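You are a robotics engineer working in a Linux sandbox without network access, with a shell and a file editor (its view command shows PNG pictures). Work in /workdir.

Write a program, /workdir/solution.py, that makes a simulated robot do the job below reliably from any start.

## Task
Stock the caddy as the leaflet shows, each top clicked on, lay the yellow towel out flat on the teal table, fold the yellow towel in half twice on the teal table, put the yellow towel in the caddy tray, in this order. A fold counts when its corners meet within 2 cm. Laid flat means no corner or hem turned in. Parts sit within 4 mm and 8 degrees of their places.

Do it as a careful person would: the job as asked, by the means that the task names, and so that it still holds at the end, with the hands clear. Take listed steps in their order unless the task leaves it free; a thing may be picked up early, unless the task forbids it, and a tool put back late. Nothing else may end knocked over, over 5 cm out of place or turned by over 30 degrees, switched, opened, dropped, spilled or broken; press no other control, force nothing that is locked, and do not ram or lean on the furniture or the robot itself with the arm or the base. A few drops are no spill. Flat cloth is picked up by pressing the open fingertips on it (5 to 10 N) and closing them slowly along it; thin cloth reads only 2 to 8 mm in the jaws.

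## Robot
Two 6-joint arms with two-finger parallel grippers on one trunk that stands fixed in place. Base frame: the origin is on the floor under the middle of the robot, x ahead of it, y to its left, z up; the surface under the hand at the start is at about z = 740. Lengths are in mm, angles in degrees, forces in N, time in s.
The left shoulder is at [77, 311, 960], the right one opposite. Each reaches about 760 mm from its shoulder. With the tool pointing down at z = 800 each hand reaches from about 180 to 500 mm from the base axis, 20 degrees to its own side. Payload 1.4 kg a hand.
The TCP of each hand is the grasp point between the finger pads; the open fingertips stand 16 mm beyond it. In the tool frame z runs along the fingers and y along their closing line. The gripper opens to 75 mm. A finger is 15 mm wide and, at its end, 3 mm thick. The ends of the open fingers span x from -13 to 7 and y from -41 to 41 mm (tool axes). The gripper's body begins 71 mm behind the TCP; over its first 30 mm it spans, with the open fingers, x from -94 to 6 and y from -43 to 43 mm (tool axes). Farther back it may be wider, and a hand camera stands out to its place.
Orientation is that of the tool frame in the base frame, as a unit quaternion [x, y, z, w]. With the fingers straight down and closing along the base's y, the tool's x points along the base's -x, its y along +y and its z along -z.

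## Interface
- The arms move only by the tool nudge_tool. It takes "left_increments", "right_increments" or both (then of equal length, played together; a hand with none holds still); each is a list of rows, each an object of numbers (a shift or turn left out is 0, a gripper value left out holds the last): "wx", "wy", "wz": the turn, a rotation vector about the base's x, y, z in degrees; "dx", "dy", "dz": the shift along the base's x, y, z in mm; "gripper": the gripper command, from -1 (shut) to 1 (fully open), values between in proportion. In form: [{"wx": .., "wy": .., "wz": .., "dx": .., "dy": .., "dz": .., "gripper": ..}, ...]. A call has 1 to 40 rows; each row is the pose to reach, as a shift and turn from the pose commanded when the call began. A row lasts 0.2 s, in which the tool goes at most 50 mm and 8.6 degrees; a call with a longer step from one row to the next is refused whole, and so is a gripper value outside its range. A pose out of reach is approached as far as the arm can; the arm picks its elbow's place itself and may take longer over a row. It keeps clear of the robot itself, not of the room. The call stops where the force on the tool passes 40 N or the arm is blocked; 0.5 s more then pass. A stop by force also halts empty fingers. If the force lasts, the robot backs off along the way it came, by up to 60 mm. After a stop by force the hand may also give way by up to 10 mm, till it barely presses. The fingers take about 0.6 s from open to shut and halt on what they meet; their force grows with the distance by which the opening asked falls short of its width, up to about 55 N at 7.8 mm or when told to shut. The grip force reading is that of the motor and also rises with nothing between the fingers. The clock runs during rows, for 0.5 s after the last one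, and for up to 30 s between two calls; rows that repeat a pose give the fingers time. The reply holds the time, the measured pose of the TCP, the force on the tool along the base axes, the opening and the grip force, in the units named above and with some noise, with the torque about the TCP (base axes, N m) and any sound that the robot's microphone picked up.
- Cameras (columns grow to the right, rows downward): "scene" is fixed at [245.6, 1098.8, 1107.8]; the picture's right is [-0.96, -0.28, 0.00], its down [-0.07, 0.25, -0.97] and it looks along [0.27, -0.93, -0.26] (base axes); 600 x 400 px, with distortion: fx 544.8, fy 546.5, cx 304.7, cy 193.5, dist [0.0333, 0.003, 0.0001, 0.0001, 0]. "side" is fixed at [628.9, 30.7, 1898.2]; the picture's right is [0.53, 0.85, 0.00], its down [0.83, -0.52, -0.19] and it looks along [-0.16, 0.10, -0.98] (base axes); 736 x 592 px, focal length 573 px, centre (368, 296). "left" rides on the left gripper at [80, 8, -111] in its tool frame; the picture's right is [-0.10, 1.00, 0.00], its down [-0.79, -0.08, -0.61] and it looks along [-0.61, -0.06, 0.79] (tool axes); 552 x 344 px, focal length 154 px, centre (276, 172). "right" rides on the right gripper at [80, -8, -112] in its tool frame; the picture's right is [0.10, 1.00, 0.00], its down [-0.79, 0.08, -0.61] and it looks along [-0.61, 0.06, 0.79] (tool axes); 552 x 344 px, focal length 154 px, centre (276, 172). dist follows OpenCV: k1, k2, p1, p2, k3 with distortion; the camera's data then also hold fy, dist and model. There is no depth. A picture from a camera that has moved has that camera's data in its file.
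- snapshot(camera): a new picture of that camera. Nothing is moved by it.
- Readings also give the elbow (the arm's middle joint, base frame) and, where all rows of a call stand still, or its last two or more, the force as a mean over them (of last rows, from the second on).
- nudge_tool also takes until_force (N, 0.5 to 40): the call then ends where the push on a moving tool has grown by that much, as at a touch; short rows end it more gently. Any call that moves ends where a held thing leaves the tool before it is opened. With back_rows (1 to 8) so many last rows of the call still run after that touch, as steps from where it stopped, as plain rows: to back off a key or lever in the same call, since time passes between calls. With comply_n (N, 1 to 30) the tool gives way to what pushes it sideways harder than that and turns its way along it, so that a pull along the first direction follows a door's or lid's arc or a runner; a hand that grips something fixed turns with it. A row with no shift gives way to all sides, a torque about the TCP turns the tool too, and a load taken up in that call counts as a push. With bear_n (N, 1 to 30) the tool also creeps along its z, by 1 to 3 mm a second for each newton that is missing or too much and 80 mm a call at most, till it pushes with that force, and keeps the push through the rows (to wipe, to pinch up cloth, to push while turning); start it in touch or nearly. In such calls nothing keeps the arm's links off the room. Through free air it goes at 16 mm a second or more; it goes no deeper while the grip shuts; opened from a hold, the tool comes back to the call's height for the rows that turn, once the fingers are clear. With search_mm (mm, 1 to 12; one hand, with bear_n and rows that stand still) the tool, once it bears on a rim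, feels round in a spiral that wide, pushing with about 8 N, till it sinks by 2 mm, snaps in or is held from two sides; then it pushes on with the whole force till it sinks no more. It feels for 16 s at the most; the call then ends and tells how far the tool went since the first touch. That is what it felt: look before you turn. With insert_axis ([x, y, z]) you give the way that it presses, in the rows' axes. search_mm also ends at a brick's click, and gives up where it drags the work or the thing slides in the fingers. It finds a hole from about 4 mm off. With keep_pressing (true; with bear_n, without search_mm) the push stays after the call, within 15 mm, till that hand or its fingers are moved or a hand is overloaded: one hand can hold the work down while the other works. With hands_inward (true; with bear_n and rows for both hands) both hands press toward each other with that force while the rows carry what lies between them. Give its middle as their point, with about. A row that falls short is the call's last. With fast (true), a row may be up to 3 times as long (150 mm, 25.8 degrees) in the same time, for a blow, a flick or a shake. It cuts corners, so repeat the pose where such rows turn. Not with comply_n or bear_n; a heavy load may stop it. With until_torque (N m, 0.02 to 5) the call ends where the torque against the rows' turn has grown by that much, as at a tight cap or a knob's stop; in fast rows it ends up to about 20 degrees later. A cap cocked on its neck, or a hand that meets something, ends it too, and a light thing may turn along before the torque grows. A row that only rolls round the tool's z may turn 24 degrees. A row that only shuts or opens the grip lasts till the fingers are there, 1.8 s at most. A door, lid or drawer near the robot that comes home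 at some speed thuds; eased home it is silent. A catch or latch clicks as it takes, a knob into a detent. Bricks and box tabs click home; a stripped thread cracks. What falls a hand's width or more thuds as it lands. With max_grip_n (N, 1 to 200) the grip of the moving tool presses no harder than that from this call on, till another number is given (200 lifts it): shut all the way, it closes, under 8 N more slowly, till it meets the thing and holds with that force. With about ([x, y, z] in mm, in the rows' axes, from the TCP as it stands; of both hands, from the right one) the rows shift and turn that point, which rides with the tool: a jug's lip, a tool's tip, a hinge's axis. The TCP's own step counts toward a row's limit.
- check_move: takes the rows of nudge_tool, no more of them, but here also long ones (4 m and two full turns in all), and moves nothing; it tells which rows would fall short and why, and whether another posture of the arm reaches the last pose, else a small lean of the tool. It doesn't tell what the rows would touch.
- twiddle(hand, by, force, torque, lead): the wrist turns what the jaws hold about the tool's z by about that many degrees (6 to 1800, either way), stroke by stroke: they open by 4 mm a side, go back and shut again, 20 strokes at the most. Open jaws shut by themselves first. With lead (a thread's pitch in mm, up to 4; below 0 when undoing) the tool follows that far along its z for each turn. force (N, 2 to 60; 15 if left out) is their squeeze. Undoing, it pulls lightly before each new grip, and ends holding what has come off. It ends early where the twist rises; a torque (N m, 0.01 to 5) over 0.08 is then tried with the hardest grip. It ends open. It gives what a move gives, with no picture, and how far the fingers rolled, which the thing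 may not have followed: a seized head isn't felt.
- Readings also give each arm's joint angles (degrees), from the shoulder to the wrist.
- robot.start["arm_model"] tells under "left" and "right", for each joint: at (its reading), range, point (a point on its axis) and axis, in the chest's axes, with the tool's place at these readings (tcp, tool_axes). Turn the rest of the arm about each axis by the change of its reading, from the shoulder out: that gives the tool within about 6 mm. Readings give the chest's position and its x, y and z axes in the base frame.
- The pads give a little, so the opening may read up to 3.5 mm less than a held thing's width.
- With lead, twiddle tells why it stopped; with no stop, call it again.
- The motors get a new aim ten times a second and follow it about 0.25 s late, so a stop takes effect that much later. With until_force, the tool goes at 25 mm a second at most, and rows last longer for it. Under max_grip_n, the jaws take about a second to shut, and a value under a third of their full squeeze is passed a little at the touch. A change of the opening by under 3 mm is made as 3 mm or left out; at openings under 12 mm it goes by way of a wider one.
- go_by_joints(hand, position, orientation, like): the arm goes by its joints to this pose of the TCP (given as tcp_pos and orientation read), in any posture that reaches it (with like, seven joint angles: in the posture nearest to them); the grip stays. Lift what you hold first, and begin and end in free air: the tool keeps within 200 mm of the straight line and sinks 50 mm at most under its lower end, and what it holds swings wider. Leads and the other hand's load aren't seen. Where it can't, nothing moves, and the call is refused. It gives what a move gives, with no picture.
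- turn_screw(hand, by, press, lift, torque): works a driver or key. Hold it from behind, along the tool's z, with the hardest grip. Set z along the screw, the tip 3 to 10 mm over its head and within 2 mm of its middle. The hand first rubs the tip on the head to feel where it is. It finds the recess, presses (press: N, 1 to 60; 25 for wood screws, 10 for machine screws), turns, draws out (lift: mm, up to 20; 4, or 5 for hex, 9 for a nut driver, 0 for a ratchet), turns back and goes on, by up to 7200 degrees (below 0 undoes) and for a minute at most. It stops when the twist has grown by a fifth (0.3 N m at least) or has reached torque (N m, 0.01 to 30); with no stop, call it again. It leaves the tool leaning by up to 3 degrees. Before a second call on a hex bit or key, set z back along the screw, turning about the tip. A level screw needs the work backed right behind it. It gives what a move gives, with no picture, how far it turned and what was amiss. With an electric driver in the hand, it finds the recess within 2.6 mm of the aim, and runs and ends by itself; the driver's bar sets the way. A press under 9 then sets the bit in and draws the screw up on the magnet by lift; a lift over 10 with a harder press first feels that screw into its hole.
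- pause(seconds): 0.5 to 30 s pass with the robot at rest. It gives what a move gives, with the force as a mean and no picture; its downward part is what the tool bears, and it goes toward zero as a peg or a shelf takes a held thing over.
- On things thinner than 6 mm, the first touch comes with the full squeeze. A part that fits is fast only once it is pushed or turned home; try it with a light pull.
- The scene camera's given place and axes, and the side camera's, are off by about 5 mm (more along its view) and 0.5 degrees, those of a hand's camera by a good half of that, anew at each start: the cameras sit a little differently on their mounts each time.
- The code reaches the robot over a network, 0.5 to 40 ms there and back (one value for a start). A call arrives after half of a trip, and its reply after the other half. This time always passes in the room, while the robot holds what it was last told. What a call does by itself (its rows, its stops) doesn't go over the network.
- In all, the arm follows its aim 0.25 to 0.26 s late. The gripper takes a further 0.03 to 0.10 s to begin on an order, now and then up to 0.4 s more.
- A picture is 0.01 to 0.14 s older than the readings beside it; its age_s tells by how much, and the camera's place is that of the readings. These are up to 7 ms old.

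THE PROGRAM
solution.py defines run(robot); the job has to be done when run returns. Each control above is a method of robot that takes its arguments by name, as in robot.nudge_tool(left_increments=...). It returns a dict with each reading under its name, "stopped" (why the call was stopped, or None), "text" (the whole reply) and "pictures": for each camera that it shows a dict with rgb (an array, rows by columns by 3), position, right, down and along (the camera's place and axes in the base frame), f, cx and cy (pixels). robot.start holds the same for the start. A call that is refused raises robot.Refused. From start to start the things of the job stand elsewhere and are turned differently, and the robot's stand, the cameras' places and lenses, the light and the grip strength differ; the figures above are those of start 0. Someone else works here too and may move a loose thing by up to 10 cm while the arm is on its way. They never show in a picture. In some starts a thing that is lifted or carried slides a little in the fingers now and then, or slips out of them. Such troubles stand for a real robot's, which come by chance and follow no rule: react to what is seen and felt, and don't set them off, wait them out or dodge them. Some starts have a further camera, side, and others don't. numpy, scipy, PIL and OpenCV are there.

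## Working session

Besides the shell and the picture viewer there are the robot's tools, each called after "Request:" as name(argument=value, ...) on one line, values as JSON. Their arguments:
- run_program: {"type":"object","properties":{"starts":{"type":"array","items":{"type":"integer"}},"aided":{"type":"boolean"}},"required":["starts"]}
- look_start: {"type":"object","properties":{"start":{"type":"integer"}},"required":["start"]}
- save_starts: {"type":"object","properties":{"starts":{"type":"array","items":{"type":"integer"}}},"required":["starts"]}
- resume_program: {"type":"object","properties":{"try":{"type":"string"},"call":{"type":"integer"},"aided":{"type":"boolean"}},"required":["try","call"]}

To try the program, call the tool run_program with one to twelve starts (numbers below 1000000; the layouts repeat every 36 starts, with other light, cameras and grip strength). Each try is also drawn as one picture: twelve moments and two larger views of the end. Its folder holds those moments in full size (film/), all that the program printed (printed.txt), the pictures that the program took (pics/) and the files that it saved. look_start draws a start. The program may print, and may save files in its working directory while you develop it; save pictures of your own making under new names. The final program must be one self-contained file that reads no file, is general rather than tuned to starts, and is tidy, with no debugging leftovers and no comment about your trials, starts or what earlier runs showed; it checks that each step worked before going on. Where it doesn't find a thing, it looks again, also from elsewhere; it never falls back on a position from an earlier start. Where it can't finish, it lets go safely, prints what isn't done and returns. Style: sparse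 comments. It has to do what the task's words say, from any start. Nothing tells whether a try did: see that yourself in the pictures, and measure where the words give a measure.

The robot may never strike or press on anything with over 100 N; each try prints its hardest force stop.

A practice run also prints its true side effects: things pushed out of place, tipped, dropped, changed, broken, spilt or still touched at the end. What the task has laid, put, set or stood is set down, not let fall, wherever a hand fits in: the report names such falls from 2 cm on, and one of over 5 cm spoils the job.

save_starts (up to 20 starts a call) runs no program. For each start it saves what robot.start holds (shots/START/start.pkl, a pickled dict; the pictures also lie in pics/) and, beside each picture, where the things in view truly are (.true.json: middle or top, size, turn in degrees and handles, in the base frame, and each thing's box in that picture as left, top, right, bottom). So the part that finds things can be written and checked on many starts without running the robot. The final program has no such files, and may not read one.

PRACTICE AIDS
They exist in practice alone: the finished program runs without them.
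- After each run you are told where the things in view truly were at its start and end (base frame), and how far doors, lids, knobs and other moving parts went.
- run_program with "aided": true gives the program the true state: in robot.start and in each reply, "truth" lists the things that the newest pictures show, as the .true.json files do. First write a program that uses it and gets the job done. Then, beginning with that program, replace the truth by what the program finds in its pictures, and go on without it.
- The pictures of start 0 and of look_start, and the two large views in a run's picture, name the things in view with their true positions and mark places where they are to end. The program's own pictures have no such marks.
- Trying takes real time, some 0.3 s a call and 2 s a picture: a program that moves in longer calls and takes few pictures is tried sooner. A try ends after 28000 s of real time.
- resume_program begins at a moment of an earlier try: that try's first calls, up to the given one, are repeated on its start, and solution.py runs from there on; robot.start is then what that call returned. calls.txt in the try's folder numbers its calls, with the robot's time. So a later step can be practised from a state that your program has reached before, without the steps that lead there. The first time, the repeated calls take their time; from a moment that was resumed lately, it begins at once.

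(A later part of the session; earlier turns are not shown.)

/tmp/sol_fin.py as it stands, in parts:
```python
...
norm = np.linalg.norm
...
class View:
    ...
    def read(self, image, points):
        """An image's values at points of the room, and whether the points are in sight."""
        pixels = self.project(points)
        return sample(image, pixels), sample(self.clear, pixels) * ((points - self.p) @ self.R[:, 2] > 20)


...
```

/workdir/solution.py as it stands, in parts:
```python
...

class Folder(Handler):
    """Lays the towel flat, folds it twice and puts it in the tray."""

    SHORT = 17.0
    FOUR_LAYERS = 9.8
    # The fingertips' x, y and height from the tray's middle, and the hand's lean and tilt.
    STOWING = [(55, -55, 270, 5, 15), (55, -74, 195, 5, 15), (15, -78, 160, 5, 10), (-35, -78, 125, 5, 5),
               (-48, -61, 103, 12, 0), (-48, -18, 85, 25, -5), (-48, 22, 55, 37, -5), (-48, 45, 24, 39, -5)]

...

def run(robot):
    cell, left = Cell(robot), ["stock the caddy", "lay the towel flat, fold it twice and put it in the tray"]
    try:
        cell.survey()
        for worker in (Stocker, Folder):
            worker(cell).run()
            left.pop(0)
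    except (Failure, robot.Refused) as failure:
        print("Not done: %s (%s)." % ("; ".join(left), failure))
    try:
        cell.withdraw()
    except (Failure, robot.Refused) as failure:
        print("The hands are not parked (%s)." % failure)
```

```bash
cd /workdir && sed -n 205,440p src/j_fold.py
```

```text
    @staticmethod
    def arch(rim, anchor, goal, height):
        """The way of a fold that lays the rim onto the goal, and the fingertips' path as (progress, xy, height)."""
        way = unit(goal - rim)
        end = anchor + 2 * ((rim + goal) / 2 - anchor) @ way * way
        apex = 0.42 * norm(end - anchor)
        return way, [(t, anchor + t * (end - anchor), max(rise * apex, height))
                     for t, rise in ((0.1, 0.3), (0.3, 0.72), (0.45, 1), (0.55, 1), (0.75, 0.65), (0.95, 0.25), (1, 0))]

    def turn_over(self, arm, grip, goal):
        """The poses that fold a gripped corner onto the goal, and the way that corner then points."""
        way, path = self.arch(grip.corner.xy, grip.anchor, goal, 13)
        twist, options = np.clip(grip.yaw + 2 * wrap(bearing(way) - grip.yaw - 90, 180), -108, 108) - grip.yaw, []
        for share in (1, 0.75, 0.5, 0.25, 0):
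            poses = [self.posture(arm, xy, height, grip.yaw + share * twist * min(1.2 * t, 1)) for t, xy, height in path]
            beyond = poses[-1][0] + np.r_[25 * way, -7], poses[-1][1]
            options.append((min(self.room(poses[4:] + [beyond]), 22), share, poses))
            if options[-1][0] == 22:
                break
        note("arch", arm.side, "twist", twist, share, 0, "end", path[-1][1])  #dev
        return max(options)[2], 2 * (grip.corner.inward @ way) * way - grip.corner.inward

    def fold_once(self):
        """Folds the far hem onto the near one. Returns False where the towel doesn't lie right for that.

        The upper half is laid a little to the left, as it will be the inner one of the second fold.
        """
        quad = self.shape.quad()
        k = int(np.argmax([quad[k].xy[0] + quad[k - 1].xy[0] for k in range(4)]))
        far, near = (quad[k], quad[k - 1]), np.array([quad[k - 3].xy, quad[k - 2].xy])
        yaw, away = bearing(far[0].xy - far[1].xy) - 90, heading(bearing(near[0] - near[1]) - 90)
        grips = self.pair(far, yaw, 35.0)[1]
        note("fold plans", yaw, bool(grips), near[:, 0] - self.cell.near_edge())  #dev
        if not grips or abs(yaw) > 15 or near[:, 0].min() < max(self.cell.near_edge() + 8, 230):
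            return False
        if self.take(grips):
            ways = self.lay_over(grips, near, away)
            if ways:
                held(self, grips, "over")  #dev
                self.let_go(ways)
                self.last = (self.last + near.mean(0)) / 2
            else:
                self.abandon(grips)
        return True

    def lay_over(self, grips, near, away):
        """Lays the upper half down, and again till the crease is midway, since the pinches take up more or less cloth.

        It is lifted each time, as it would else drag the lower half along, and taken right back where it went too far.
        Returns the ways the corners point.
        """
        short, dragged = np.full(2, self.SHORT), np.full(2, 2.0)
        back, first = {arm: [] for arm in grips}, 0
        for _ in range(4):
            arches = {arm: self.turn_over(arm, grips[arm], goal + gap * away + [0, 7])
                      for arm, goal, gap in zip(grips, near, short)}
            if not self.carry({arm: back[arm] + poses[first:] for arm, (poses, _) in arches.items()}, 16, 2):
                return None
            views = [self.snap(arm) for arm in grips]
            hem = edge_beyond(views, near, -away, 5, 25, self.cell.near_edge())
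            crease = edge_beyond(views, near + 163 * away, away, 12, 110)
            dragged = np.where(np.isnan(hem), dragged, hem)
            lack = 2 * (np.where(np.isnan(crease), crease[::-1], crease) + dragged) + [8, 3]
            lack = np.where(np.isnan(lack), short, lack)
            note("lay over", short, "hem", hem, "crease", crease, "lack", lack)  #dev
            held(self, [], "laid over")  #dev
            if -7 < lack.min() and lack.max() < 12:
                break
            first = 4 if lack.min() > -7 else 0
            short = short - np.clip(0.9 * lack, -20, 32)
            back = {arm: poses[first:6][::-1] + [grips[arm].pose(14, 0)] * (first == 0)
                    for arm, (poses, _) in arches.items()}
        return {arm: way for arm, (_, way) in arches.items()}

    @staticmethod
    def ends(shape, aside=0.0):
        """Places on the right and on the left end of the strip, so far from their middles toward its far side."""
        box = shape.box()
        middles = sorted(((a.xy + b.xy) / 2 for a, b in zip(box, box[1:] + box[:1])), key=lambda xy: xy[1])[::3]
        across = heading(bearing(middles[1] - middles[0]) - 90)
        return [Corner(xy + aside * across, [heading(bearing(across) + way * k) for k in (1, 179)])
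                for xy, way in zip(middles, (1, -1))]

    def take_end(self, aside):
        options = self.grips(self.right, self.ends(self.shape, aside)[0], 44, 0.99, pile=4.5, tilts=(10, 18, 25, 0))
        return self.take_one(self.right, options, lambda shape: self.ends(shape, aside))

    def draw_aside(self):
        """Draws the strip to where the hands have room for the second fold. Returns False where it lies there."""
        left = self.ends(self.shape)[1]
        shift = np.array([395, min(self.scene.caddy.xy[1] - 295, -148)]) - left.xy
        if shift[1] > -18:
            return False
        shift[0] = np.clip(shift[0], shift[1] / 2, -shift[1] / 2)
        grip = self.take_end(np.clip(120 * cross(left.inward, shift) / (left.inward @ shift), -48, 48))
        note("aside", left.xy, shift)  #dev
        if grip:
            self.last = self.last + shift
            poses = [tip_pose(grip.anchor + t * shift, 12, grip.attitude(14 + 16 * t)) for t in (0.3, 0.6, 1)]
            if self.carry({self.right: poses}, 18):
                self.slip_off(self.right, left.inward, opening=32)
            else:
                self.abandon([self.right])
        return True

    def fold_again(self):
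        """Folds the strip's right end onto its left one.

        The hand holds it nearer to the loose corners, which would else flop over; the crease is stiffer.
        """
        checkpoint(self, "fold again")  #dev
        pose = self.cell.vantage(self.left, self.ends(self.shape, -25)[1].xy, 170)
        if pose and not self.cell.go(self.left, *pose, OPEN):
            self.views.append(self.snap(self.left))
            self.shape = Shape(self.views, self.shape.grid, self.scene.caddy)
            show(self, "closer")  #dev
        arm, goal = self.right, self.ends(self.shape, -25)[1].xy
        grip = self.take_end(-25)
        if grip is None:
            return
        way, path = self.arch(grip.anchor - 29 * grip.corner.inward, grip.anchor, goal + [1, 3], 13)
        poses = [tip_pose(xy, height, grip.attitude(14 - 59 * min(1.2 * t, 1))) for t, xy, height in path]
        note("bends", [int(arm.model.bend(*pose)) for pose in poses], self.room(poses), "goal", goal, "end", path[-1][1])  #dev
        if not self.carry({arm: poses}, 14):
            return self.abandon([arm])
        held(self, [arm], "over")  #dev
        self.slip_off(arm, way)
        self.last = goal - Shape.SIDE / 4 * way

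    @staticmethod
    def loose_corner(shape):
        return max(shape.box(), key=lambda corner: corner.xy[1] - corner.xy[0])

    def left_hem(self, shape, along):
        """The place on the folded towel's left hems that is so far from its loose corners."""
        corner = self.loose_corner(shape)
        inward, hem = sorted(corner.edges, key=lambda edge: edge[1])
        return [Corner(corner.xy + along * hem, [heading(bearing(inward) + k) for k in (-89, 89)])]

    def into_tray(self):
        """Poses that sweep the hanging towel into the tray and lay it down from right to left, the same side up."""
        caddy, poses = self.scene.caddy, []
        yaw = np.degrees(caddy.pose[2])
        for x, y, height, lean, tilt in self.STOWING:
            xy = caddy.world(Caddy.TRAY + np.array([x, y, 0]))[:2]
            options = [tip_pose(xy, height, swung(attitude(yaw, tilt + more), heading(yaw - 90), lean))
                       for more in (0, -4, 5, -8, 10, 15, 20)]
            merits = [min(self.left.model.bend(*pose), 45) + 4 * min(self.room([pose], 12), 12) for pose in options]
            poses.append(options[np.argmax(merits)])
        if min(self.left.model.bend(*pose) for pose in poses) < 20 or self.room(poses, 12) < 3:
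            raise Failure("the tray is out of reach")
        return poses, heading(yaw + 90)

    def stow(self):
        """Lifts the folded towel next to its corners, so that they stay together, and lays it into the tray.

        The jaws' width tells where they miss the lowest layer (it is gripped anew) or lose it on the way
        (it goes back onto the table, to be folded anew). Returns whether it may be in the tray.
        """
        checkpoint(self, "stow")  #dev
        arm = self.left
        for along in (35, 50, 65, 80):
            options = self.grips(arm, self.left_hem(self.shape, along)[0], 55, 0.99, pile=12, tilts=(10, 16, 22, 28, 5, 0))
            if options:
                break
        else:
            self.tries = 9
        grip = self.take_one(arm, options, lambda shape: self.left_hem(shape, along))
        if grip is None:
            return False
        if arm.width < self.FOUR_LAYERS and self.tries < 7:
            self.slip_off(arm, -grip.corner.inward, 1.0)
            return False
        lift = [tip_pose(grip.anchor + shift, height, grip.attitude(lean))
                for shift, height, lean in (((8, -8), 70, 38), ((15, -5), 150, 32), ((15, 40), 230, 30))]
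        p, R = self.into_tray()[0][0]
        lift += [self.posture(arm, (x, y), 325, yaw)
                 for x, y, yaw in line([*grip.anchor + [15, 70], grip.yaw], [*p[:2], bearing(R[:, 1]) - 90], 8)]
        if not self.carry({arm: lift + [(p, R)]}, 20, 3):
            self.abandon([arm])
            return True
        self.cell.recheck_caddy(self.snap(arm))
        held(self, [arm], "carried")  #dev
        if arm.width < self.FOUR_LAYERS - 0.15 and self.restarts < 2:
            self.folds, self.restarts = 0, self.restarts + 1
            self.carry({arm: lift[:2:-1]}, 20)
            self.spill(arm, grip)
            return False
        down, way = self.into_tray()
        note("bends", [int(arm.model.bend(*pose)) for pose in lift + down], self.room(down, 12), bearing(way))  #dev
        self.carry({arm: down}, 14)
        held(self, [arm], "in tray")  #dev
        self.slip_off(arm, way, 1.0)
        return True

    def on_caddy(self):
        """The places on the caddy that the towel covers, counted from the tray's middle, and the area there."""
        caddy = self.scene.caddy
        tray = caddy.world(Caddy.TRAY)[:2]
        self.cell.park(self.right)
        self.views = []
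        for shift, turned in (((-20, -10), 0), ((0, 30), -30)):
            pose = self.cell.vantage(self.left, tray + shift, 200, turned)
            if pose and not self.cell.go(self.left, *pose, OPEN):
                self.views.append(self.snap(self.left))
        grid = Grid(tray - 220, tray + 220, 3)
        yellow, seen = grid.average(self.views, lambda view: view.shade("yellow"), 30, 0.02)
        covered = cv2.morphologyEx(np.uint8((yellow > 0.5 * seen) & (seen > 0.5)), cv2.MORPH_OPEN, disc(2)) > 0
        self.last = tray; show(self, "end")  #dev
        return (caddy.local(grid.points(0)[covered]) - Caddy.TRAY)[:, :2], covered.sum() * grid.step ** 2

    def is_stowed(self):
        """Whether the towel lies folded in the tray. Where it lies there otherwise, it is taken out again."""
        for _ in range(3):
            places, area = self.on_caddy()
            aside = np.abs(places).max(1, initial=0)
            note("stowed?", area ** 0.5, np.percentile(places, [1, 99], axis=0).T if area else "")  #dev
            if 135 ** 2 < area < 198 ** 2 and np.mean(aside < 116) > 0.97 and np.linalg.cond(np.cov(places.T)) < 2.1:
                return True
            if np.sum(aside < 65) < 100:
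                break
            xy = self.scene.caddy.world(np.r_[np.median(places[aside < 65], axis=0), 0] + Caddy.TRAY)[:2]
            grip = Grip(Corner(xy + [0, 20], (heading(-45), heading(-135))), 0, 20, 45)
            if not self.cell.go(self.left, *grip.pose(70), grip.opening) and self.shut({self.left: grip}):
                self.spill(self.left, grip)
                break
        return False
```

```bash
cd /workdir && for f in t88.py t89.py t79.py; do echo "== $f"; cat $f; done; python3 t88.py '040*' | head -60
```

```text
== t88.py
# half states: true corner miss against what the outline shows
import re,glob,sys,numpy as np
np.set_printoptions(precision=0,suppress=True,linewidth=220)
def pts(l): return np.array([list(map(float,x)) for x in re.findall(r'\((-?\d+) (-?\d+) (-?\d+)\)',l)])
rows=[]
for run in sorted(glob.glob('runs/03[4-8]*')+glob.glob('runs/04*')):
    L=open(run+'/notes.txt').read().splitlines(); first=False
    for i,l in enumerate(L):
        if '] lay over' in l: first=True
        if '] shape' in l and i+2<len(L) and 'folded? 1' in L[i+2]:
            c=pts(l); op=float(re.search(r'open ([\d.]+)',l)[1])
            if not 0.44<op<0.6: first=False; continue
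            d=lambda a,b:np.linalg.norm((c[a]-c[b])[:2])
            miss=min((max(d(0,1),d(2,3)),max(d(0,3),d(1,2))))
            sides=np.array(re.search(r'flat\? \[(.*?)\]',L[i+1])[1].split(),float); stray=float(re.search(r'stray (\S+)',L[i+1])[1])
            ang=re.search(r'area \S+ \[(.*?)\]',L[i+1]); ang=np.array(ang[1].split(),float) if ang else np.zeros(4)
            box=np.array(re.search(r'folded\? 1 \[(.*?)\]',L[i+2])[1].split(),float); fill=float(L[i+2].split()[-1])
            ok=(np.abs(box-(168,337))<(13,15)).all() and fill>0.91
            rows.append((miss,run[5:],first,np.sort(sides),stray,ang.max(),box,fill,ok)); first=False
for r in sorted(rows,key=lambda r:r[0]):
    if r[0]>15 or r[4]>14 or r[7]<0.945 or not r[8]: print('%4d %-13s %d'%r[:3],r[3],'stray %4.1f ang %3d'%r[4:6],r[6],'fill %.3f'%r[7],r[8])
g=[r for r in rows if r[0]<=15]
print(len(rows),len(g),'good stray',np.percentile([r[4] for r in g],[50,90,97]),'fill',np.percentile([r[7]*1000 for r in g],[3,10,50]),'w',np.percentile([r[6][0] for r in g],[3,50,97]),'l',np.percentile([r[6][1] for r in g],[3,50,97]))
== t89.py
# quarter states: true corner spread against what the outline shows, and the spread in the tray
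import re,glob,sys,numpy as np
np.set_printoptions(precision=0,suppress=True,linewidth=220)
rows=[]
for run in sorted(glob.glob('runs/03[6-7]*')+glob.glob('runs/04*')):
    L=open(run+'/notes.txt').read().splitlines()
    for i,l in enumerate(L):
        if '] shape' in l and i+3<len(L) and 'folded? 2' in L[i+3]+L[i+2]:
            op=float(re.search(r'open ([\d.]+)',l)[1])
            if op>0.36: continue
            sp=float(l.split()[-1]); k=i+3 if 'folded? 2' in L[i+3] else i+2
            sides=np.array(re.search(r'flat\? \[(.*?)\]',L[i+1])[1].split(),float); stray=float(re.search(r'stray (\S+)',L[i+1])[1])
            ang=re.search(r'area \S+ \[(.*?)\]',L[i+1]); ang=np.array(ang[1].split(),float) if ang else np.zeros(4)
            box=np.array(re.search(r'folded\? 2 \[(.*?)\]',L[k])[1].split(),float); fill=float(L[k].split()[-1])
            ok=(np.abs(box-(168,177))<(13,15)).all() and fill>0.91
            nxt=[x for x in L[i+1:] if '] shape' in x or '] end ' in x]; w=[re.search(r'shut \[\(([\d.]+)',x)[1] for x in L[i+1:i+12] if 'shut [' in x]
            end=float(nxt[0].split()[-1]) if nxt and '] end' in nxt[0] else -1
            rows.append((sp,run[5:],end,np.sort(sides),stray,ang.max(),box,fill,ok,w[:1]))
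for r in sorted(rows,key=lambda r:r[0]): print('%4d %-13s end %3d'%r[:3],r[3],'stray %4.1f ang %3d'%r[4:6],r[6],'fill %.3f'%r[7],r[8],r[9])
== t79.py
import re,glob,sys
for pat in sys.argv[1:]:
  for run in sorted(glob.glob('runs/'+pat),key=lambda s:(s.split('_')[0],int(s.split('start')[1]))):
    s=''
    for l in open(run+'/notes.txt'):
        m=re.search(r'flat\? .*stray (\S+) area (\S+)',l)
        if m and float(m[2])>0.0: s+=' %s'%m[2][-3:] if m[2]<'1' else ' 1.0'
        m=re.search(r'\] lay (-?1) ',l)
        if m: s+='>' if m[1]=='1' else '<'
        if '] drag' in l: s+='D'
        if 'ABANDON' in l: s+='A'
        if '] peel' in l: s+='P'
        if 'fold plans' in l: s+='F' if 'True' in l else 'f'
    print('%-8s'%run[5:].replace('start',''),s)Traceback (most recent call last):
  File "/workdir/t88.py", line 7, in <module>
    L=open(run+'/notes.txt').read().splitlines(); first=False
      ~~~~^^^^^^^^^^^^^^^^^^
FileNotFoundError: [Errno 2] No such file or directory: 'runs/041_start360/notes.txt'
```

```bash
cd /workdir && cat > t92.py <<'EOF'
# corner offsets by stage: T near-right, S far-right, U far-left, B near-left
import re,glob,sys,numpy as np,os
np.set_printoptions(precision=0,suppress=True,linewidth=220)
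def pts(l): return np.array([list(map(float,x)) for x in re.findall(r'\((-?\d+) (-?\d+) (-?\d+)\)',l)])
def stages(run):
    L=open(run+'/notes.txt').read().splitlines()
    idx=[i for i,l in enumerate(L) if 'fold plans' in l and 'True' in l]
    if not idx: return
    i0=idx[-1]; flat=[pts(l) for l in L[:i0] if '] shape' in l][-1]
    if len(flat)<4: return
    c=flat[:,:2]-flat[:,:2].mean(0)
    order=[int(np.argmax(c@d)) for d in([-1,-1],[1,-1],[1,1],[-1,1])]
    out={}; phase=1
    for l in L[i0:]:
        if 'checkpoint fold again' in l: phase=2
        if 'checkpoint stow' in l: phase=3
        p=pts(l)
        if len(p)!=4: continue
        tag=l.split('] ')[1].split()[0]; p=p[order]
        if phase==1 and tag=='shape': out.setdefault('half',p); out['aside']=p
        if phase==1 and tag=='over': out['over1']=p
        if phase==2 and tag=='over': out['over2']=p
        if phase==2 and tag=='shape': out['quarter']=p
        if phase==3 and tag in('taken','carried','in','end'): out[tag]=p
    return out
if __name__=='__main__':
  rows={}
  for pat in sys.argv[1:]:
    for run in sorted(glob.glob('runs/'+pat)):
        if not os.path.exists(run+'/notes.txt'): continue
        o=stages(run)
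        if not o or 'end' not in o or 'quarter' not in o: continue
        h,a,q,e=o['half'],o['aside'],o['quarter'],o['end']
        f=lambda v:'(%3d %3d)'%tuple(v[:2])
        sp=lambda p:max(np.linalg.norm((u-v)[:2]) for u in p for v in p)
        print('%-8s'%run[5:].replace('start',''),'half S-T',f(h[1]-h[0]),'U-B',f(h[2]-h[3]),'| aside',f(a[1]-a[0]),f(a[2]-a[3]),'| quarter T,S,U',*[f(q[k]-q[3]) for k in range(3)],'%2d'%sp(q),'| end',*[f(e[k]-e[3]) for k in range(3)],'%2d'%sp(e))
        rows.setdefault(pat,[]).append(np.r_[(h[1]-h[0])[:2],(h[2]-h[3])[:2],(a[1]-a[0])[:2],(a[2]-a[3])[:2],(q[:3,:2]-q[3,:2]).ravel(),sp(q),(e[:3,:2]-e[3,:2]).ravel(),sp(e)])
  for pat,r in rows.items(): print(pat,len(r),'\n med',np.median(r,0),'\n sd ',np.std(r,0))
EOF
python3 t92.py '036*' '037*' '040*'
```

```text
036_252  half S-T (-15  13) U-B (  9   0) | aside (-19  13) ( 10   1) | quarter T,S,U ( 18   8) (  6  12) (  6   5) 19 | end ( 24  11) ( 12  15) ( 11  12) 26
036_253  half S-T (  1  15) U-B ( -2   2) | aside ( -1  14) ( -2   2) | quarter T,S,U (  4  -5) (  3   7) ( -2   1) 12 | end ( -1   0) ( -1  12) ( -3   8) 12
036_255  half S-T ( -1  18) U-B (  6   6) | aside ( -4  13) (  6   5) | quarter T,S,U (  9   2) (  8   3) (  5   6)  9 | end (  4   9) (  3  11) (  6  10) 11
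036_257  half S-T ( -4  15) U-B (  1   8) | aside ( -4  10) (  2   7) | quarter T,S,U (  1  -1) (  1   5) (  4   8)  9 | end ( -8   4) ( -1  12) (  3   9) 12
036_258  half S-T ( -3  18) U-B ( -3   9) | aside ( -2  12) ( -2   6) | quarter T,S,U (  6  -1) (  6   8) ( -3   7) 12 | end (  3   6) (  6  13) ( -1  12) 14
036_260  half S-T (  0  13) U-B (  0   8) | aside (  1   9) (  2   5) | quarter T,S,U (  7   0) ( 10  14) (  1   3) 17 | end ( -3  -5) ( 11  11) ( -2   6) 21
036_261  half S-T (-10  10) U-B (  2   3) | aside (-12   7) (  3   3) | quarter T,S,U ( 11   0) (  1   4) (  3   3) 11 | end (  4   7) (  2  13) (  4  10) 13
036_262  half S-T ( -6  12) U-B ( 10  -3) | aside (-11   9) ( 10  -4) | quarter T,S,U (  6   3) (  0   5) (  3   4)  6 | end (  1   5) ( -2   9) (  1  10) 10
036_263  half S-T ( -8   2) U-B (  1   2) | aside ( -9   3) (  2   1) | quarter T,S,U (  9 -11) (  3   4) (  1  -3) 16 | end ( -1  -3) ( -3  13) ( -5   5) 16
036_266  half S-T ( -6  15) U-B (  9   9) | aside ( -9  16) (  8   8) | quarter T,S,U ( 14   6) (  6   8) (  6   6) 15 | end (  8   8) (  1  12) (  7   9) 12
036_269  half S-T ( -1  15) U-B (  6  -1) | aside (  3  13) (  7   0) | quarter T,S,U (  4  -3) (  9   4) (  6   1)  9 | end (  1   4) (  7   9) (  6   7) 11
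037_256  half S-T ( -3  14) U-B ( -1  10) | aside ( -5  11) (  0   9) | quarter T,S,U (  3   5) (  0   5) (  1   9)  9 | end (-75  87) (-75  86) (-72  90) 115
037_271  half S-T ( -7  17) U-B (  3  -3) | aside ( -8  13) (  4  -3) | quarter T,S,U (  3   3) ( -2   0) (  2   0)  5 | end (  3  10) ( -1  10) (  6  12) 13
037_274  half S-T ( -5  12) U-B ( -8   7) | aside ( -6  11) ( -7   6) | quarter T,S,U (  0  -6) ( -4   6) ( -6   6) 13 | end (-20  26) (-16  41) (-19  38) 44
037_275  half S-T ( -8  15) U-B ( -1   3) | aside ( -9  10) ( -1   2) | quarter T,S,U (  5  -5) ( -1   4) (  0   2) 10 | end ( -3   2) ( -3  12) (  0  10) 12
037_277  half S-T ( -7   5) U-B ( -5  -1) | aside ( -7   6) ( -3  -2) | quarter T,S,U ( -6  -2) ( -9   6) ( -4  -1) 10 | end (-10   2) ( -9  14) ( -3   9) 16
037_279  half S-T (  0  13) U-B (  3   3) | aside ( -6  11) (  3   2) | quarter T,S,U (  7   5) (  3   5) (  2   5)  8 | end (-25  20) (-27  19) (-30  16) 34
037_283  half S-T ( -3  16) U-B ( 16   3) | aside ( -5  13) ( 16   2) | quarter T,S,U (  5   4) (  2   1) ( 11   6) 12 | end (  3   5) (  2   5) ( 12  11) 16
037_284  half S-T ( -7  17) U-B ( -1   3) | aside (-11  15) (  0   4) | quarter T,S,U (  6   5) ( -1   3) (  0   6)  7 | end (  5  17) ( -5  16) ( -4  15) 17
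037_285  half S-T ( -5  14) U-B (  8   1) | aside ( -4  12) ( 11   2) | quarter T,S,U (  6  -4) (  5  -4) ( 10   5) 11 | end ( -3   7) (  0   6) ( 11   8) 14
037_286  half S-T (  9   6) U-B ( 10  -2) | aside (  9   4) (  9  -3) | quarter T,S,U (  2  -9) ( 13   3) (  9  -4) 16 | end ( -6  -6) ( 10   7) (  6   0) 20
037_287  half S-T (  8  12) U-B (  4  -5) | aside (  4   8) (  5  -5) | quarter T,S,U ( -3  -6) (  7   0) (  2  -2) 11 | end ( -6   3) (  6   9) (  5  11) 13
040_326  half S-T ( -5  12) U-B (  4   2) | aside (  1   8) (  4   1) | quarter T,S,U (  5  -4) (  9   4) (  3   1)  9 | end (  3   3) (  9  11) (  3  10) 14
040_328  half S-T (  0  10) U-B (  4   5) | aside ( -3   9) (  6   2) | quarter T,S,U ( -1  -6) (  5   3) (  5   2) 10 | end (  0   3) (  9  13) (  6  12) 15
040_336  half S-T (  6   2) U-B ( -3   1) | aside (  5   2) ( -3   2) | quarter T,S,U (  0  -9) (  7   5) ( -2   0) 15 | end ( -2  -4) (  8   9) (  1   5) 16
040_337  half S-T ( -5   9) U-B (  0  -1) | aside ( -4   6) (  0  -2) | quarter T,S,U (  1 -10) ( -2   2) (  0  -2) 12 | end ( -5  -2) ( -2  12) (  1   8) 14
040_339  half S-T ( -6  12) U-B ( -1  -1) | aside ( -5  10) (  0  -1) | quarter T,S,U ( -1  -8) ( -6  -1) (  0  -1)  8 | end (-19   2) (-17  12) ( -6  12) 20
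040_340  half S-T (  2  16) U-B (  8   5) | aside (  0  15) (  8   5) | quarter T,S,U (  6  -3) (  9   4) (  7   5)  9 | end ( -1   5) (  5  11) (  9  10) 13
040_342  half S-T ( -3   4) U-B (  2  -9) | aside ( -3   0) (  1 -10) | quarter T,S,U (  6 -17) (  1  -4) ( -3  -7) 18 | end ( -4  -5) ( -3   8) ( -5   6) 13
040_344  half S-T (  2   0) U-B ( -4  -3) | aside (  3   0) ( -3  -4) | quarter T,S,U ( -4 -12) (  1   5) ( -4  -6) 17 | end (-15 -15) ( -5   5) ( -8  -5) 22
040_346  half S-T ( -1   7) U-B ( -2   0) | aside ( -3   7) (  0   0) | quarter T,S,U (  8  -2) (  8   3) ( -1   0)  9 | end (  7   4) (  8   8) ( -2   7) 11
040_351  half S-T ( -5  11) U-B ( -7   0) | aside ( -6   7) ( -7   0) | quarter T,S,U ( -1  -1) ( -1   6) ( -7   1)  7 | end ( -5   3) ( -2  12) ( -6  10) 12
040_357  half S-T (  5  14) U-B ( -3   9) | aside (  3  13) ( -2   7) | quarter T,S,U (  1  -7) (  5  -2) ( -2   6) 13 | end ( -1   0) (  6   7) (  2  15) 15
036* 11 
 med [-4. 15.  2.  3. -4. 12.  3.  3.  7.  0.  6.  5.  3.  4. 12.  1.  5.  2. 12.  3.  9. 12.] 
 sd  [5. 4. 4. 4. 6. 4. 4. 3. 5. 5. 3. 3. 3. 3. 4. 8. 5. 5. 2. 5. 2. 5.]
037* 11 
 med [-5. 14.  3.  3. -6. 11.  3.  2.  3. -2.  0.  3.  2.  5. 11. -6.  7. -3. 12.  0. 11. 17.] 
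 sd  [ 6.  4.  7.  4.  6.  3.  6.  4.  4.  5.  6.  3.  5.  4.  3. 22. 24. 23. 23. 24. 24. 29.]
040* 11 
 med [-1. 10. -1.  0. -3.  7.  0.  0.  1. -7.  5.  3. -1.  0. 11. -2.  2.  5. 11.  1. 10. 14.] 
 sd  [4. 5. 4. 4. 4. 5. 4. 4. 4. 5. 5. 3. 4. 4. 3. 7. 6. 8. 2. 5. 5. 3.]
```

```bash
cd /workdir && ls -d src_v*; for v in 036 037; do f=$(ls runs/${v}_*/solution.py | head -1); echo "=== $f"; python3 - "$f" <<'EOF'
import sys,re,difflib
def part(p):
    t=open(p).read(); i=t.index('class Folder'); j=t.index('def run(robot)')
    return [l for l in t[i:j].splitlines() if '#dev' not in l]
a=part(sys.argv[1]); b=part('runs/041_start360/solution.py')
if '036' in sys.argv[1]:
    b=part(__import__('glob').glob('runs/037_*/solution.py')[0])
for l in difflib.unified_diff(a,b,lineterm='',n=0):
    if not l.startswith('@@'): print(l[:170])
EOF
done
```

```text
src_v008
src_v011
src_v013
src_v026
src_v027
src_v031
src_v032
src_v034
src_v035
src_v037
src_v039
src_v040
src_v040b
=== runs/036_start252/solution.py
--- 
+++ 
-        self.folds, self.tries, self.slips = 0, 0, 0
+        self.folds, self.tries = 0, 0
-        grips = self.pair(far, yaw, 7 * (self.slips > 1))[1]
+        grips = self.pair(far, yaw, 35.0)[1]
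-                self.slips += 1
-            arches = {arm: self.turn_over(arm, grips[arm], goal + gap * away + [0, 9]) for arm, goal, gap in zip(grips, near, short)}
+            arches = {arm: self.turn_over(arm, grips[arm], goal + gap * away + [0, 7]) for arm, goal, gap in zip(grips, near, short)}
-            hem, crease = edge_beyond(views, near, -away, 5, 25), edge_beyond(views, near + 163 * away, away, 12, 110)
+            hem = edge_beyond(views, near, -away, 5, 25, self.cell.near_edge())
+            crease = edge_beyond(views, near + 163 * away, away, 12, 110)
-            lack = 2 * (np.where(np.isnan(crease), crease[::-1], crease) + dragged) + [6, 8]
+            lack = 2 * (np.where(np.isnan(crease), crease[::-1], crease) + dragged) + [8, 6]
-        way, path = self.arch(grip.anchor - 29 * grip.corner.inward, grip.anchor, goal + [3, 7], 13)
+        way, path = self.arch(grip.anchor - 29 * grip.corner.inward, grip.anchor, goal + [1, 5], 13)
=== runs/037_start256/solution.py
--- 
+++ 
-    SHORT = 14.0
+    SHORT = 17.0
+    FOUR_LAYERS = 9.8
-    STOWING = [(55, -55, 270, 5, 15), (55, -74, 195, 5, 15), (15, -78, 160, 5, 10), (-35, -78, 125, 5, 5), (-48, -61, 103, 12, 0),
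-               (-48, -18, 85, 25, -5), (-48, 22, 55, 37, -5), (-48, 45, 24, 39, -5)]
+    STOWING = [(55, -55, 270, 5, 15), (55, -74, 195, 5, 15), (15, -78, 160, 5, 10), (-35, -78, 125, 5, 5),
+               (-48, -61, 103, 12, 0), (-48, -18, 85, 25, -5), (-48, 22, 55, 37, -5), (-48, 45, 24, 39, -5)]
-        self.folds, self.tries = 0, 0
+        self.folds, self.tries, self.restarts = 0, 0, 0
-        for count in range(45):
+        for _ in range(60):
-        elif self.folds and self.tries < 6 and self.is_folded(1):
+        elif self.folds and self.tries < 6 and self.is_folded(1) and self.shape.measure()[2] < 20:
-        quad, sides, stray = self.shape.measure()
-        return np.abs(sides - 328).max() < 18 and stray < 12.5 and self.shape.area > 0.955 * Shape.SIDE ** 2
+        _, sides, stray = self.shape.measure()
+        return np.abs(sides - 328).max() < 18 and stray < 12.5 and self.shape.area > 0.972 * Shape.SIDE ** 2
-        if good and self.steer(places(stations[:1]), 22, 3) and self.steer(places(stations[1:] + [((end, y), span, 7, 1)]), 20):
+        stations.append(((end, y), span, 7, 1))
+        if good and self.steer(places(stations[:1]), 22, 3) and self.steer(places(stations[1:]), 20):
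-            options.append((min(self.room(poses[4:] + [(poses[-1][0] + np.r_[25 * way, -7], poses[-1][1])]), 22), share, poses))
+            beyond = poses[-1][0] + np.r_[25 * way, -7], poses[-1][1]
+            options.append((min(self.room(poses[4:] + [beyond]), 22), share, poses))
-            arches = {arm: self.turn_over(arm, grips[arm], goal + gap * away + [0, 7]) for arm, goal, gap in zip(grips, near, short)}
+            arches = {arm: self.turn_over(arm, grips[arm], goal + gap * away + [0, 7])
+                      for arm, goal, gap in zip(grips, near, short)}
-            lack = 2 * (np.where(np.isnan(crease), crease[::-1], crease) + dragged) + [8, 6]
+            lack = 2 * (np.where(np.isnan(crease), crease[::-1], crease) + dragged) + [8, 3]
-            if -15 < lack.min() and lack.max() < 11:
-                break
-            first = 4 if lack.min() > -15 else 0
+            if -7 < lack.min() and lack.max() < 12:
+                break
+            first = 4 if lack.min() > -7 else 0
-            back = {arm: poses[first:6][::-1] + [grips[arm].pose(14, 0)] * (first == 0) for arm, (poses, _) in arches.items()}
+            back = {arm: poses[first:6][::-1] + [grips[arm].pose(14, 0)] * (first == 0)
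+                    for arm, (poses, _) in arches.items()}
-        right, left = self.ends(self.shape)
+        left = self.ends(self.shape)[1]
-            if self.carry({self.right: [tip_pose(grip.anchor + t * shift, 12, grip.attitude(14 + 16 * t)) for t in (0.3, 0.6, 1)]}, 18):
+            poses = [tip_pose(grip.anchor + t * shift, 12, grip.attitude(14 + 16 * t)) for t in (0.3, 0.6, 1)]
+            if self.carry({self.right: poses}, 18):
-        way, path = self.arch(grip.anchor - 29 * grip.corner.inward, grip.anchor, goal + [1, 5], 13)
+        way, path = self.arch(grip.anchor - 29 * grip.corner.inward, grip.anchor, goal + [1, 3], 13)
-            poses.append(max(options, key=lambda pose: min(self.left.model.bend(*pose), 45) + 4 * min(self.room([pose], 12), 12)))
+            merits = [min(self.left.model.bend(*pose), 45) + 4 * min(self.room([pose], 12), 12) for pose in options]
+            poses.append(options[np.argmax(merits)])
-        Returns whether it was lifted.
+        The jaws' width tells where they miss the lowest layer (it is gripped anew) or lose it on the way
+        (it goes back onto the table, to be folded anew). Returns whether it may be in the tray.
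+            return False
+        if arm.width < self.FOUR_LAYERS and self.tries < 7:
+            self.slip_off(arm, -grip.corner.inward, 1.0)
+        if arm.width < self.FOUR_LAYERS - 0.15 and self.restarts < 2:
+            self.folds, self.restarts = 0, self.restarts + 1
+            self.carry({arm: lift[:2:-1]}, 20)
+            self.spill(arm, grip)
+            return False
-            if 135 ** 2 < area < 198 ** 2 and np.mean(aside < 116) > 0.97:
+            if 135 ** 2 < area < 198 ** 2 and np.mean(aside < 116) > 0.97 and np.linalg.cond(np.cov(places.T)) < 2.1:
```

```bash
cd /workdir && ls runs/041_start391/pics | tail -50 | tr '\n' ' '; cat runs/041_start391/pics/$(ls runs/041_start391/pics | grep json | tail -1); sed -n 1,175p src/i_towel.py | grep -v "#dev"; sed -n 230,282p src/i_towel.py
```

```text
232_right.json 232_right.png 233_left.json 233_left.png 237_left.json 237_left.png 238_right.json 238_right.png 244_left.json 244_left.png 245_right.json 245_right.png 248_right.json 248_right.png 249_left.json 249_left.png 251_right.json 251_right.png 252_left.json 252_left.png 256_right.json 256_right.png 264_right.json 264_right.png 265_left.json 265_left.png 267_right.json 267_right.png 268_left.json 268_left.png 271_left.json 271_left.png 274_right.json 274_right.png 283_right.json 283_right.png 284_left.json 284_left.png 286_right.json 286_right.png 287_left.json 287_left.png 291_left.json 291_left.png 298_left.json 298_left.png 302_left.json 302_left.png 304_left.json 304_left.png {"position": [250.7, 361.5, 1054.4], "right": [0.5123, 0.8589, -0.0032], "down": [0.6904, -0.4096, 0.5963], "along": [0.5109, -0.3077, -0.8028], "f": 153.9, "cx": 276.0, "cy": 172.0, "age_s": 0.017}

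def tip_of(R):
    """The way from the TCP to the lowest part of the fingertips."""
    x = np.clip(-1.5 - 40 * R[2, 0], -8, 5)
    return np.r_[(R @ [x, 0, TIP])[:2], min((R @ [edge, 0, TIP])[2] for edge in (-8, 5))]


def tip_pose(xy, height, R):
    return at_height(xy, height) - tip_of(R), R


def toward(R, way):
    """The jaws' closing line on the table, in the sense of that way, and shortened where it runs across it."""
    closing = unit(R[:2, 1])
    return closing * np.clip(2 * closing @ way, -1, 1)


class Grip:
    """A pinch at the cloth's rim: the outer finger sweeps the rim against the inner one, which stays at the anchor.

    On a pile of layers the hand leans by the pile's height, so that the outer finger still reaches the table.
    At a level over the table it doesn't press, and takes only what lies higher.
    """

    PRESS = 7.0

    def __init__(self, corner, yaw, tilt, bite, pile=0.0, level=0.0):
        self.corner, self.yaw, self.tilt, self.pile, self.level = corner, yaw, tilt, pile, level
        self.way, self.aligned = toward(attitude(yaw), corner.inward), abs(heading(yaw + 90) @ corner.inward)
        self.bite = bite if self.aligned > 0.85 else max(bite, 34.0)
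        gap = self.bite + 7 + pile / 4
        self.opening = np.hypot(gap, pile)
        self.xy = corner.xy + (self.bite - gap / 2) * corner.inward
        self.anchor = self.xy + gap / 2 * self.way

    def at(self, xy, level=None):
        return Grip(Corner(xy, self.corner.edges), self.yaw, self.tilt, self.bite, self.pile, level or self.level)

    def attitude(self, lean):
        return swung(attitude(self.yaw, self.tilt), unit(self.way), lean)

    def pose(self, height=0.0, opening=None):
        """The tool's pose at that opening, with the outer fingertip at that height."""
        opening = self.opening if opening is None else opening
        lean = np.degrees(np.arcsin(self.pile / max(opening, 19)))
        across, rise = heading(lean)
        height += self.level + (opening / 2 + 3) * rise
        return tip_pose(self.anchor - opening / 2 * across * self.way, height, self.attitude(lean))

    def steps(self):
        """Presses and shuts. On a pile the push helps the outer finger over the table, and eases off under the rim."""
        push = np.r_[0.22 * self.pile * self.way, -self.PRESS] * (self.level == 0)
        steps = [Step(*self.pose(), pace=4)] + [Step(*self.pose(), force=push * UP, rows=rows) for rows in (3, 2)]
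        for width, ease in zip([*np.linspace(self.opening, 13, 5)[1:], 0.0], (0, 0.01, 0.03, 0.05, 0.06)):
            steps.append(Step(*self.pose(0, width), width, (1 - ease * self.pile) * push, rows=1 + (width > 0)))
        return steps


class Handler:
    """Looks at the towel, pinches it, carries it and lets it go."""

    def __init__(self, cell):
        self.cell, self.scene, self.rig = cell, cell.scene, cell.rig
        self.left, self.right = cell.arms
        self.shape, self.views = None, []
        self.last = self.scene.towel.corners.mean(0) if self.scene.towel else self.scene.caddy.xy - [0, 500]

    def outlook(self, arm, points, known, sides, other):
        """The free pose from which the camera shows most of what isn't known of the points, and what it adds."""
        (shift, axes), options = arm.model.eye(), []
        for dx, dy, height in itertools.product((-240, -170, -100, -30), sides, (200, 270)):
            spot = np.maximum(points[:, :2].mean(0) + [dx, dy * arm.sign], [215, -700])
            for turned, tilt in itertools.product(range(-90, 91, 30), (-18, 0, 18, 36)):
                p, R = at_height(spot, height), attitude(arm.radial(spot) + turned, tilt)
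                rays = points - p - R @ shift
                u, v, depth = (rays @ R @ axes).T
                sight = (abs(u) < 1.65 * depth) & (abs(v) < depth) & ((abs(u) > 0.75 * depth) | (v < -0.22 * depth))
                gain = sight * ~Trunk.hides(p + R @ shift, rays) * sharpness(rays) ** 2
                options.append((np.exp(-4 * (known + gain)).mean() + abs(turned) / 3000, p, R, gain))
        for _, p, R, gain in sorted(options, key=lambda option: option[0])[:200]:
            if (arm.model.reaches(p, R, 50) and clearance([(p, R)], OPEN, self.scene.obstacles()) > 25
                    and all(apart(arm.model.body(p, R), body) > 50 for body in other)):
                return (p, R), gain
        return None, 0.0

    def views_of(self, xy, sides=(130, 220)):
        """New views of these places on the table, by both hands where they can."""
        points, goals, known = np.c_[xy, np.full(len(xy), TABLE)], {}, 0.0
        first = self.cell.nearest_arm(xy.mean(0))
        for arm in (first, self.cell.other(first)):
            goal, gain = self.outlook(arm, points, known, sides, [hand.model.body(*goals[hand]) for hand in goals])
            known = known + gain
            if goal:
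                goals[arm] = goal
            else:
                self.cell.park(arm)
        if goals:
            self.cell.go_together(goals)
        return [self.snap(arm) for arm in goals]

    def snap(self, arm):
        view = arm.snap()
        self.scene.register(view)
        return view

    def look(self, reach=200):
        """Finds the towel's whole outline."""
        home = self.scene.caddy.xy - [0, 380]
        for xy in (self.last, home, home - [0, 300], home + [150, -150], self.last):
            grid = Grid(xy - 400, xy + 400, 2)
            self.views = self.views_of(xy + Grid((-reach, -reach), (reach + 1, reach + 1), reach / 4).xy.reshape(-1, 2))
            for more in range(3, -1, -1):
                shape = Shape(self.views, grid, self.scene.caddy)
                if shape.area < 6000 or self.scene.caddy.local(at_height(shape.centre, 0))[1] > -Caddy.HALF[1]:
                    break
                self.shape, self.last, self.scene.towel = shape, shape.centre, Heap(shape.outline)
                hidden = shape.hidden()
                hidden = hidden[hidden[:, 0] > self.cell.near_edge() + 8]
                if len(hidden) < 8 or not more:
                    return shape
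                beyond = hidden[::3] + 50 * unit(hidden[::3] - shape.centre)
                self.views += self.views_of(np.r_[hidden[::3], beyond], (-100, 0, 130, 220))
        raise Failure("the towel is not to be found")

    def grips(self, arm, corner, bite, least=0.0, wanted=None, pile=0.0, tilts=(0, 10, 18, 25, 31, 37, 43, 47)):
        """Ways to pinch a corner, as (cost, grip), the cheapest first."""
        radial, found = arm.radial(corner.xy), []
        obstacles = self.scene.obstacles(self.scene.towel)
        if corner.xy[0] < self.cell.near_edge() + 6:
            return []
        for yaw in bearing(corner.inward) + np.arange(0, 360, 15):
            turned, options = wrap(yaw - radial), []
            for tilt in tilts if abs(turned) < 100 and Grip(corner, yaw, 0, bite).aligned >= least else ():
                grip = Grip(corner, radial + turned, tilt, bite, pile)
                bend = arm.model.bend(*grip.pose())
                room = bend > 24 and min(clearance([grip.pose()], grip.opening, obstacles), clearance(
                    [arm.model.command(*grip.pose(), -grip.PRESS * UP)], grip.opening, [Trunk], table=False) - 7)
                if room > 5:
                    options.append((0.4 * abs(tilt - tilts[0]) + 0.8 * max(52 - bend, 0) + 0.3 * max(25 - room, 0), grip))
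                    if bend > 52:
                        break
            if options:
                cost, grip = min(options, key=lambda option: option[0])
                twist = 0 if wanted is None else max(abs(wrap(yaw - wanted)) - 55, 0) / 4
                found.append((cost + abs(turned) / 25 + 25 * max(0.93 - grip.aligned, 0) + twist, grip))
        return sorted(found, key=lambda item: item[0])

    def pair(self, corners, wanted, bite=None):
        """The best grips of both hands on two corners, and their cost."""
        options = [[(cost, grip, np.vstack([arm.model.body(*grip.pose(height, 0)) for height in (0, 70)]))
                    for cost, grip in self.grips(arm, corner, bite or corner.bite, 0.8 * (corner.angle > 125), wanted)]
                   for arm, corner in zip(self.cell.arms, corners)]
        for left, right in sorted(itertools.product(*options), key=lambda two: two[0][0] + two[1][0]):
            if apart(left[2], right[2]) > 50:
                return left[0] + right[0], {self.left: left[1], self.right: right[1]}
        return np.inf, None

    def approach(self, grips, refine=None):
        """Brings the open fingers over the grips and looks again. Returns the grips as they are then, or None."""
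        goals = {arm: arm.raised(*grip.pose(), TABLE + 100, 0) for arm, grip in grips.items()}
        if None in goals.values() or self.cell.go_together(goals):
            return None
        views = [self.snap(arm) for arm in grips]
        if not all(self.shape.agrees(view, grip.xy) for view, grip in zip(views, grips.values())):
            return None
        shape = Shape(self.views + views, self.shape.grid, self.scene.caddy)
        corners = refine(shape) if refine else shape.corners(165)
        for arm, grip in grips.items():
            nearest = min(corners, key=lambda corner: norm(corner.xy - grip.corner.xy), default=grip.corner)
            grips[arm] = grip.at(nearest.xy) if norm(nearest.xy - grip.corner.xy) < 25 else grip
            arm.trust_readings()
        self.rig.move({arm: [Step(*goals[arm], grip.opening), Step(*grip.pose(14 + grip.pile), pace=14)]
                break
        note("course", arm.side, [round(option[0]) for option in options]) if len(options) > 1 else None  #dev
        return max(options, key=lambda option: option[0])[1]

    def carry(self, courses, pace=22.0, rest=1):
        """Takes the hands through their poses; tells whether the cloth is still held."""
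        stopped = self.rig.move({arm: [Step(*pose, pace=pace) for pose in poses] for arm, poses in courses.items()}, rest)
        return self.holds(courses) and not stopped

    def steer(self, paths, pace=22.0, rest=1):
        return self.carry({arm: self.course(arm, places) for arm, places in paths.items()}, pace, rest)

    def tip(self, arm):
        p, R = arm.pose()
        return p + tip_of(R)

    def let_go(self, ways, stroke=0.0, opening=32.0):
        """Opens with the inner finger at rest; that finger then strokes the rim flat, the way the rim points."""
        plans = {}
        for arm, way in ways.items():
            p, R = arm.pose()
            arm.trust_readings()
            opened = p + np.r_[(opening - arm.width) / 2 * toward(R, way), 1 + opening / 2 * abs(R[2, 1])]
            end = opened + np.r_[stroke * way, 0]
            plans[arm] = [Step(opened, R, opening), Step(opened, R), Step(end, R, pace=6), Step(end + 22 * UP, R, pace=8),
                          Step(*(arm.raised(end, R, end[2] + 70, 0) or (end + 40 * UP, R)), pace=20)]
        self.rig.move(plans, rest=0)

    def slip_off(self, arm, way, slope=0.35, opening=40.0):
        """Lets go with a leaning hand: the upper finger opens, and the lower one is drawn out that way."""
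        p, R = arm.pose()
        arm.trust_readings()
        opened = p + (opening - arm.width) / 2 * R[:, 1] * np.sign(R[2, 1])
        out = opened + 32 * np.r_[way, slope]
        arm.move(Step(opened, R, opening, rows=3), Step(opened, R), Step(out, R, pace=6),
                 Step(out + 60 * UP, R, pace=15), rest=0)

    def abandon(self, arms):
        """Lowers what is still held onto the table with one hand, and lets go."""
        note("ABANDON", [(arm.side, arm.width) for arm in arms])  #dev
        holding = [arm for arm in arms if self.holds([arm])][-1:]
        free = {arm: heading(0) for arm in arms if arm not in holding}
        if free:
            self.let_go(free)
        for arm in holding:
            self.cell.park(self.cell.other(arm))
            tip, yaw = self.tip(arm), bearing(arm.pose()[1][:, 1]) - 90
            xy = np.array([max(tip[0], self.cell.near_edge() + 150), min(tip[1], self.scene.caddy.xy[1] - 280)])
            self.steer({arm: [(xy, max(tip[2] - TABLE, 30), yaw), (xy + [60, 0], 15, yaw)]})
            self.let_go({arm: heading(0)})
            self.last = xy
```

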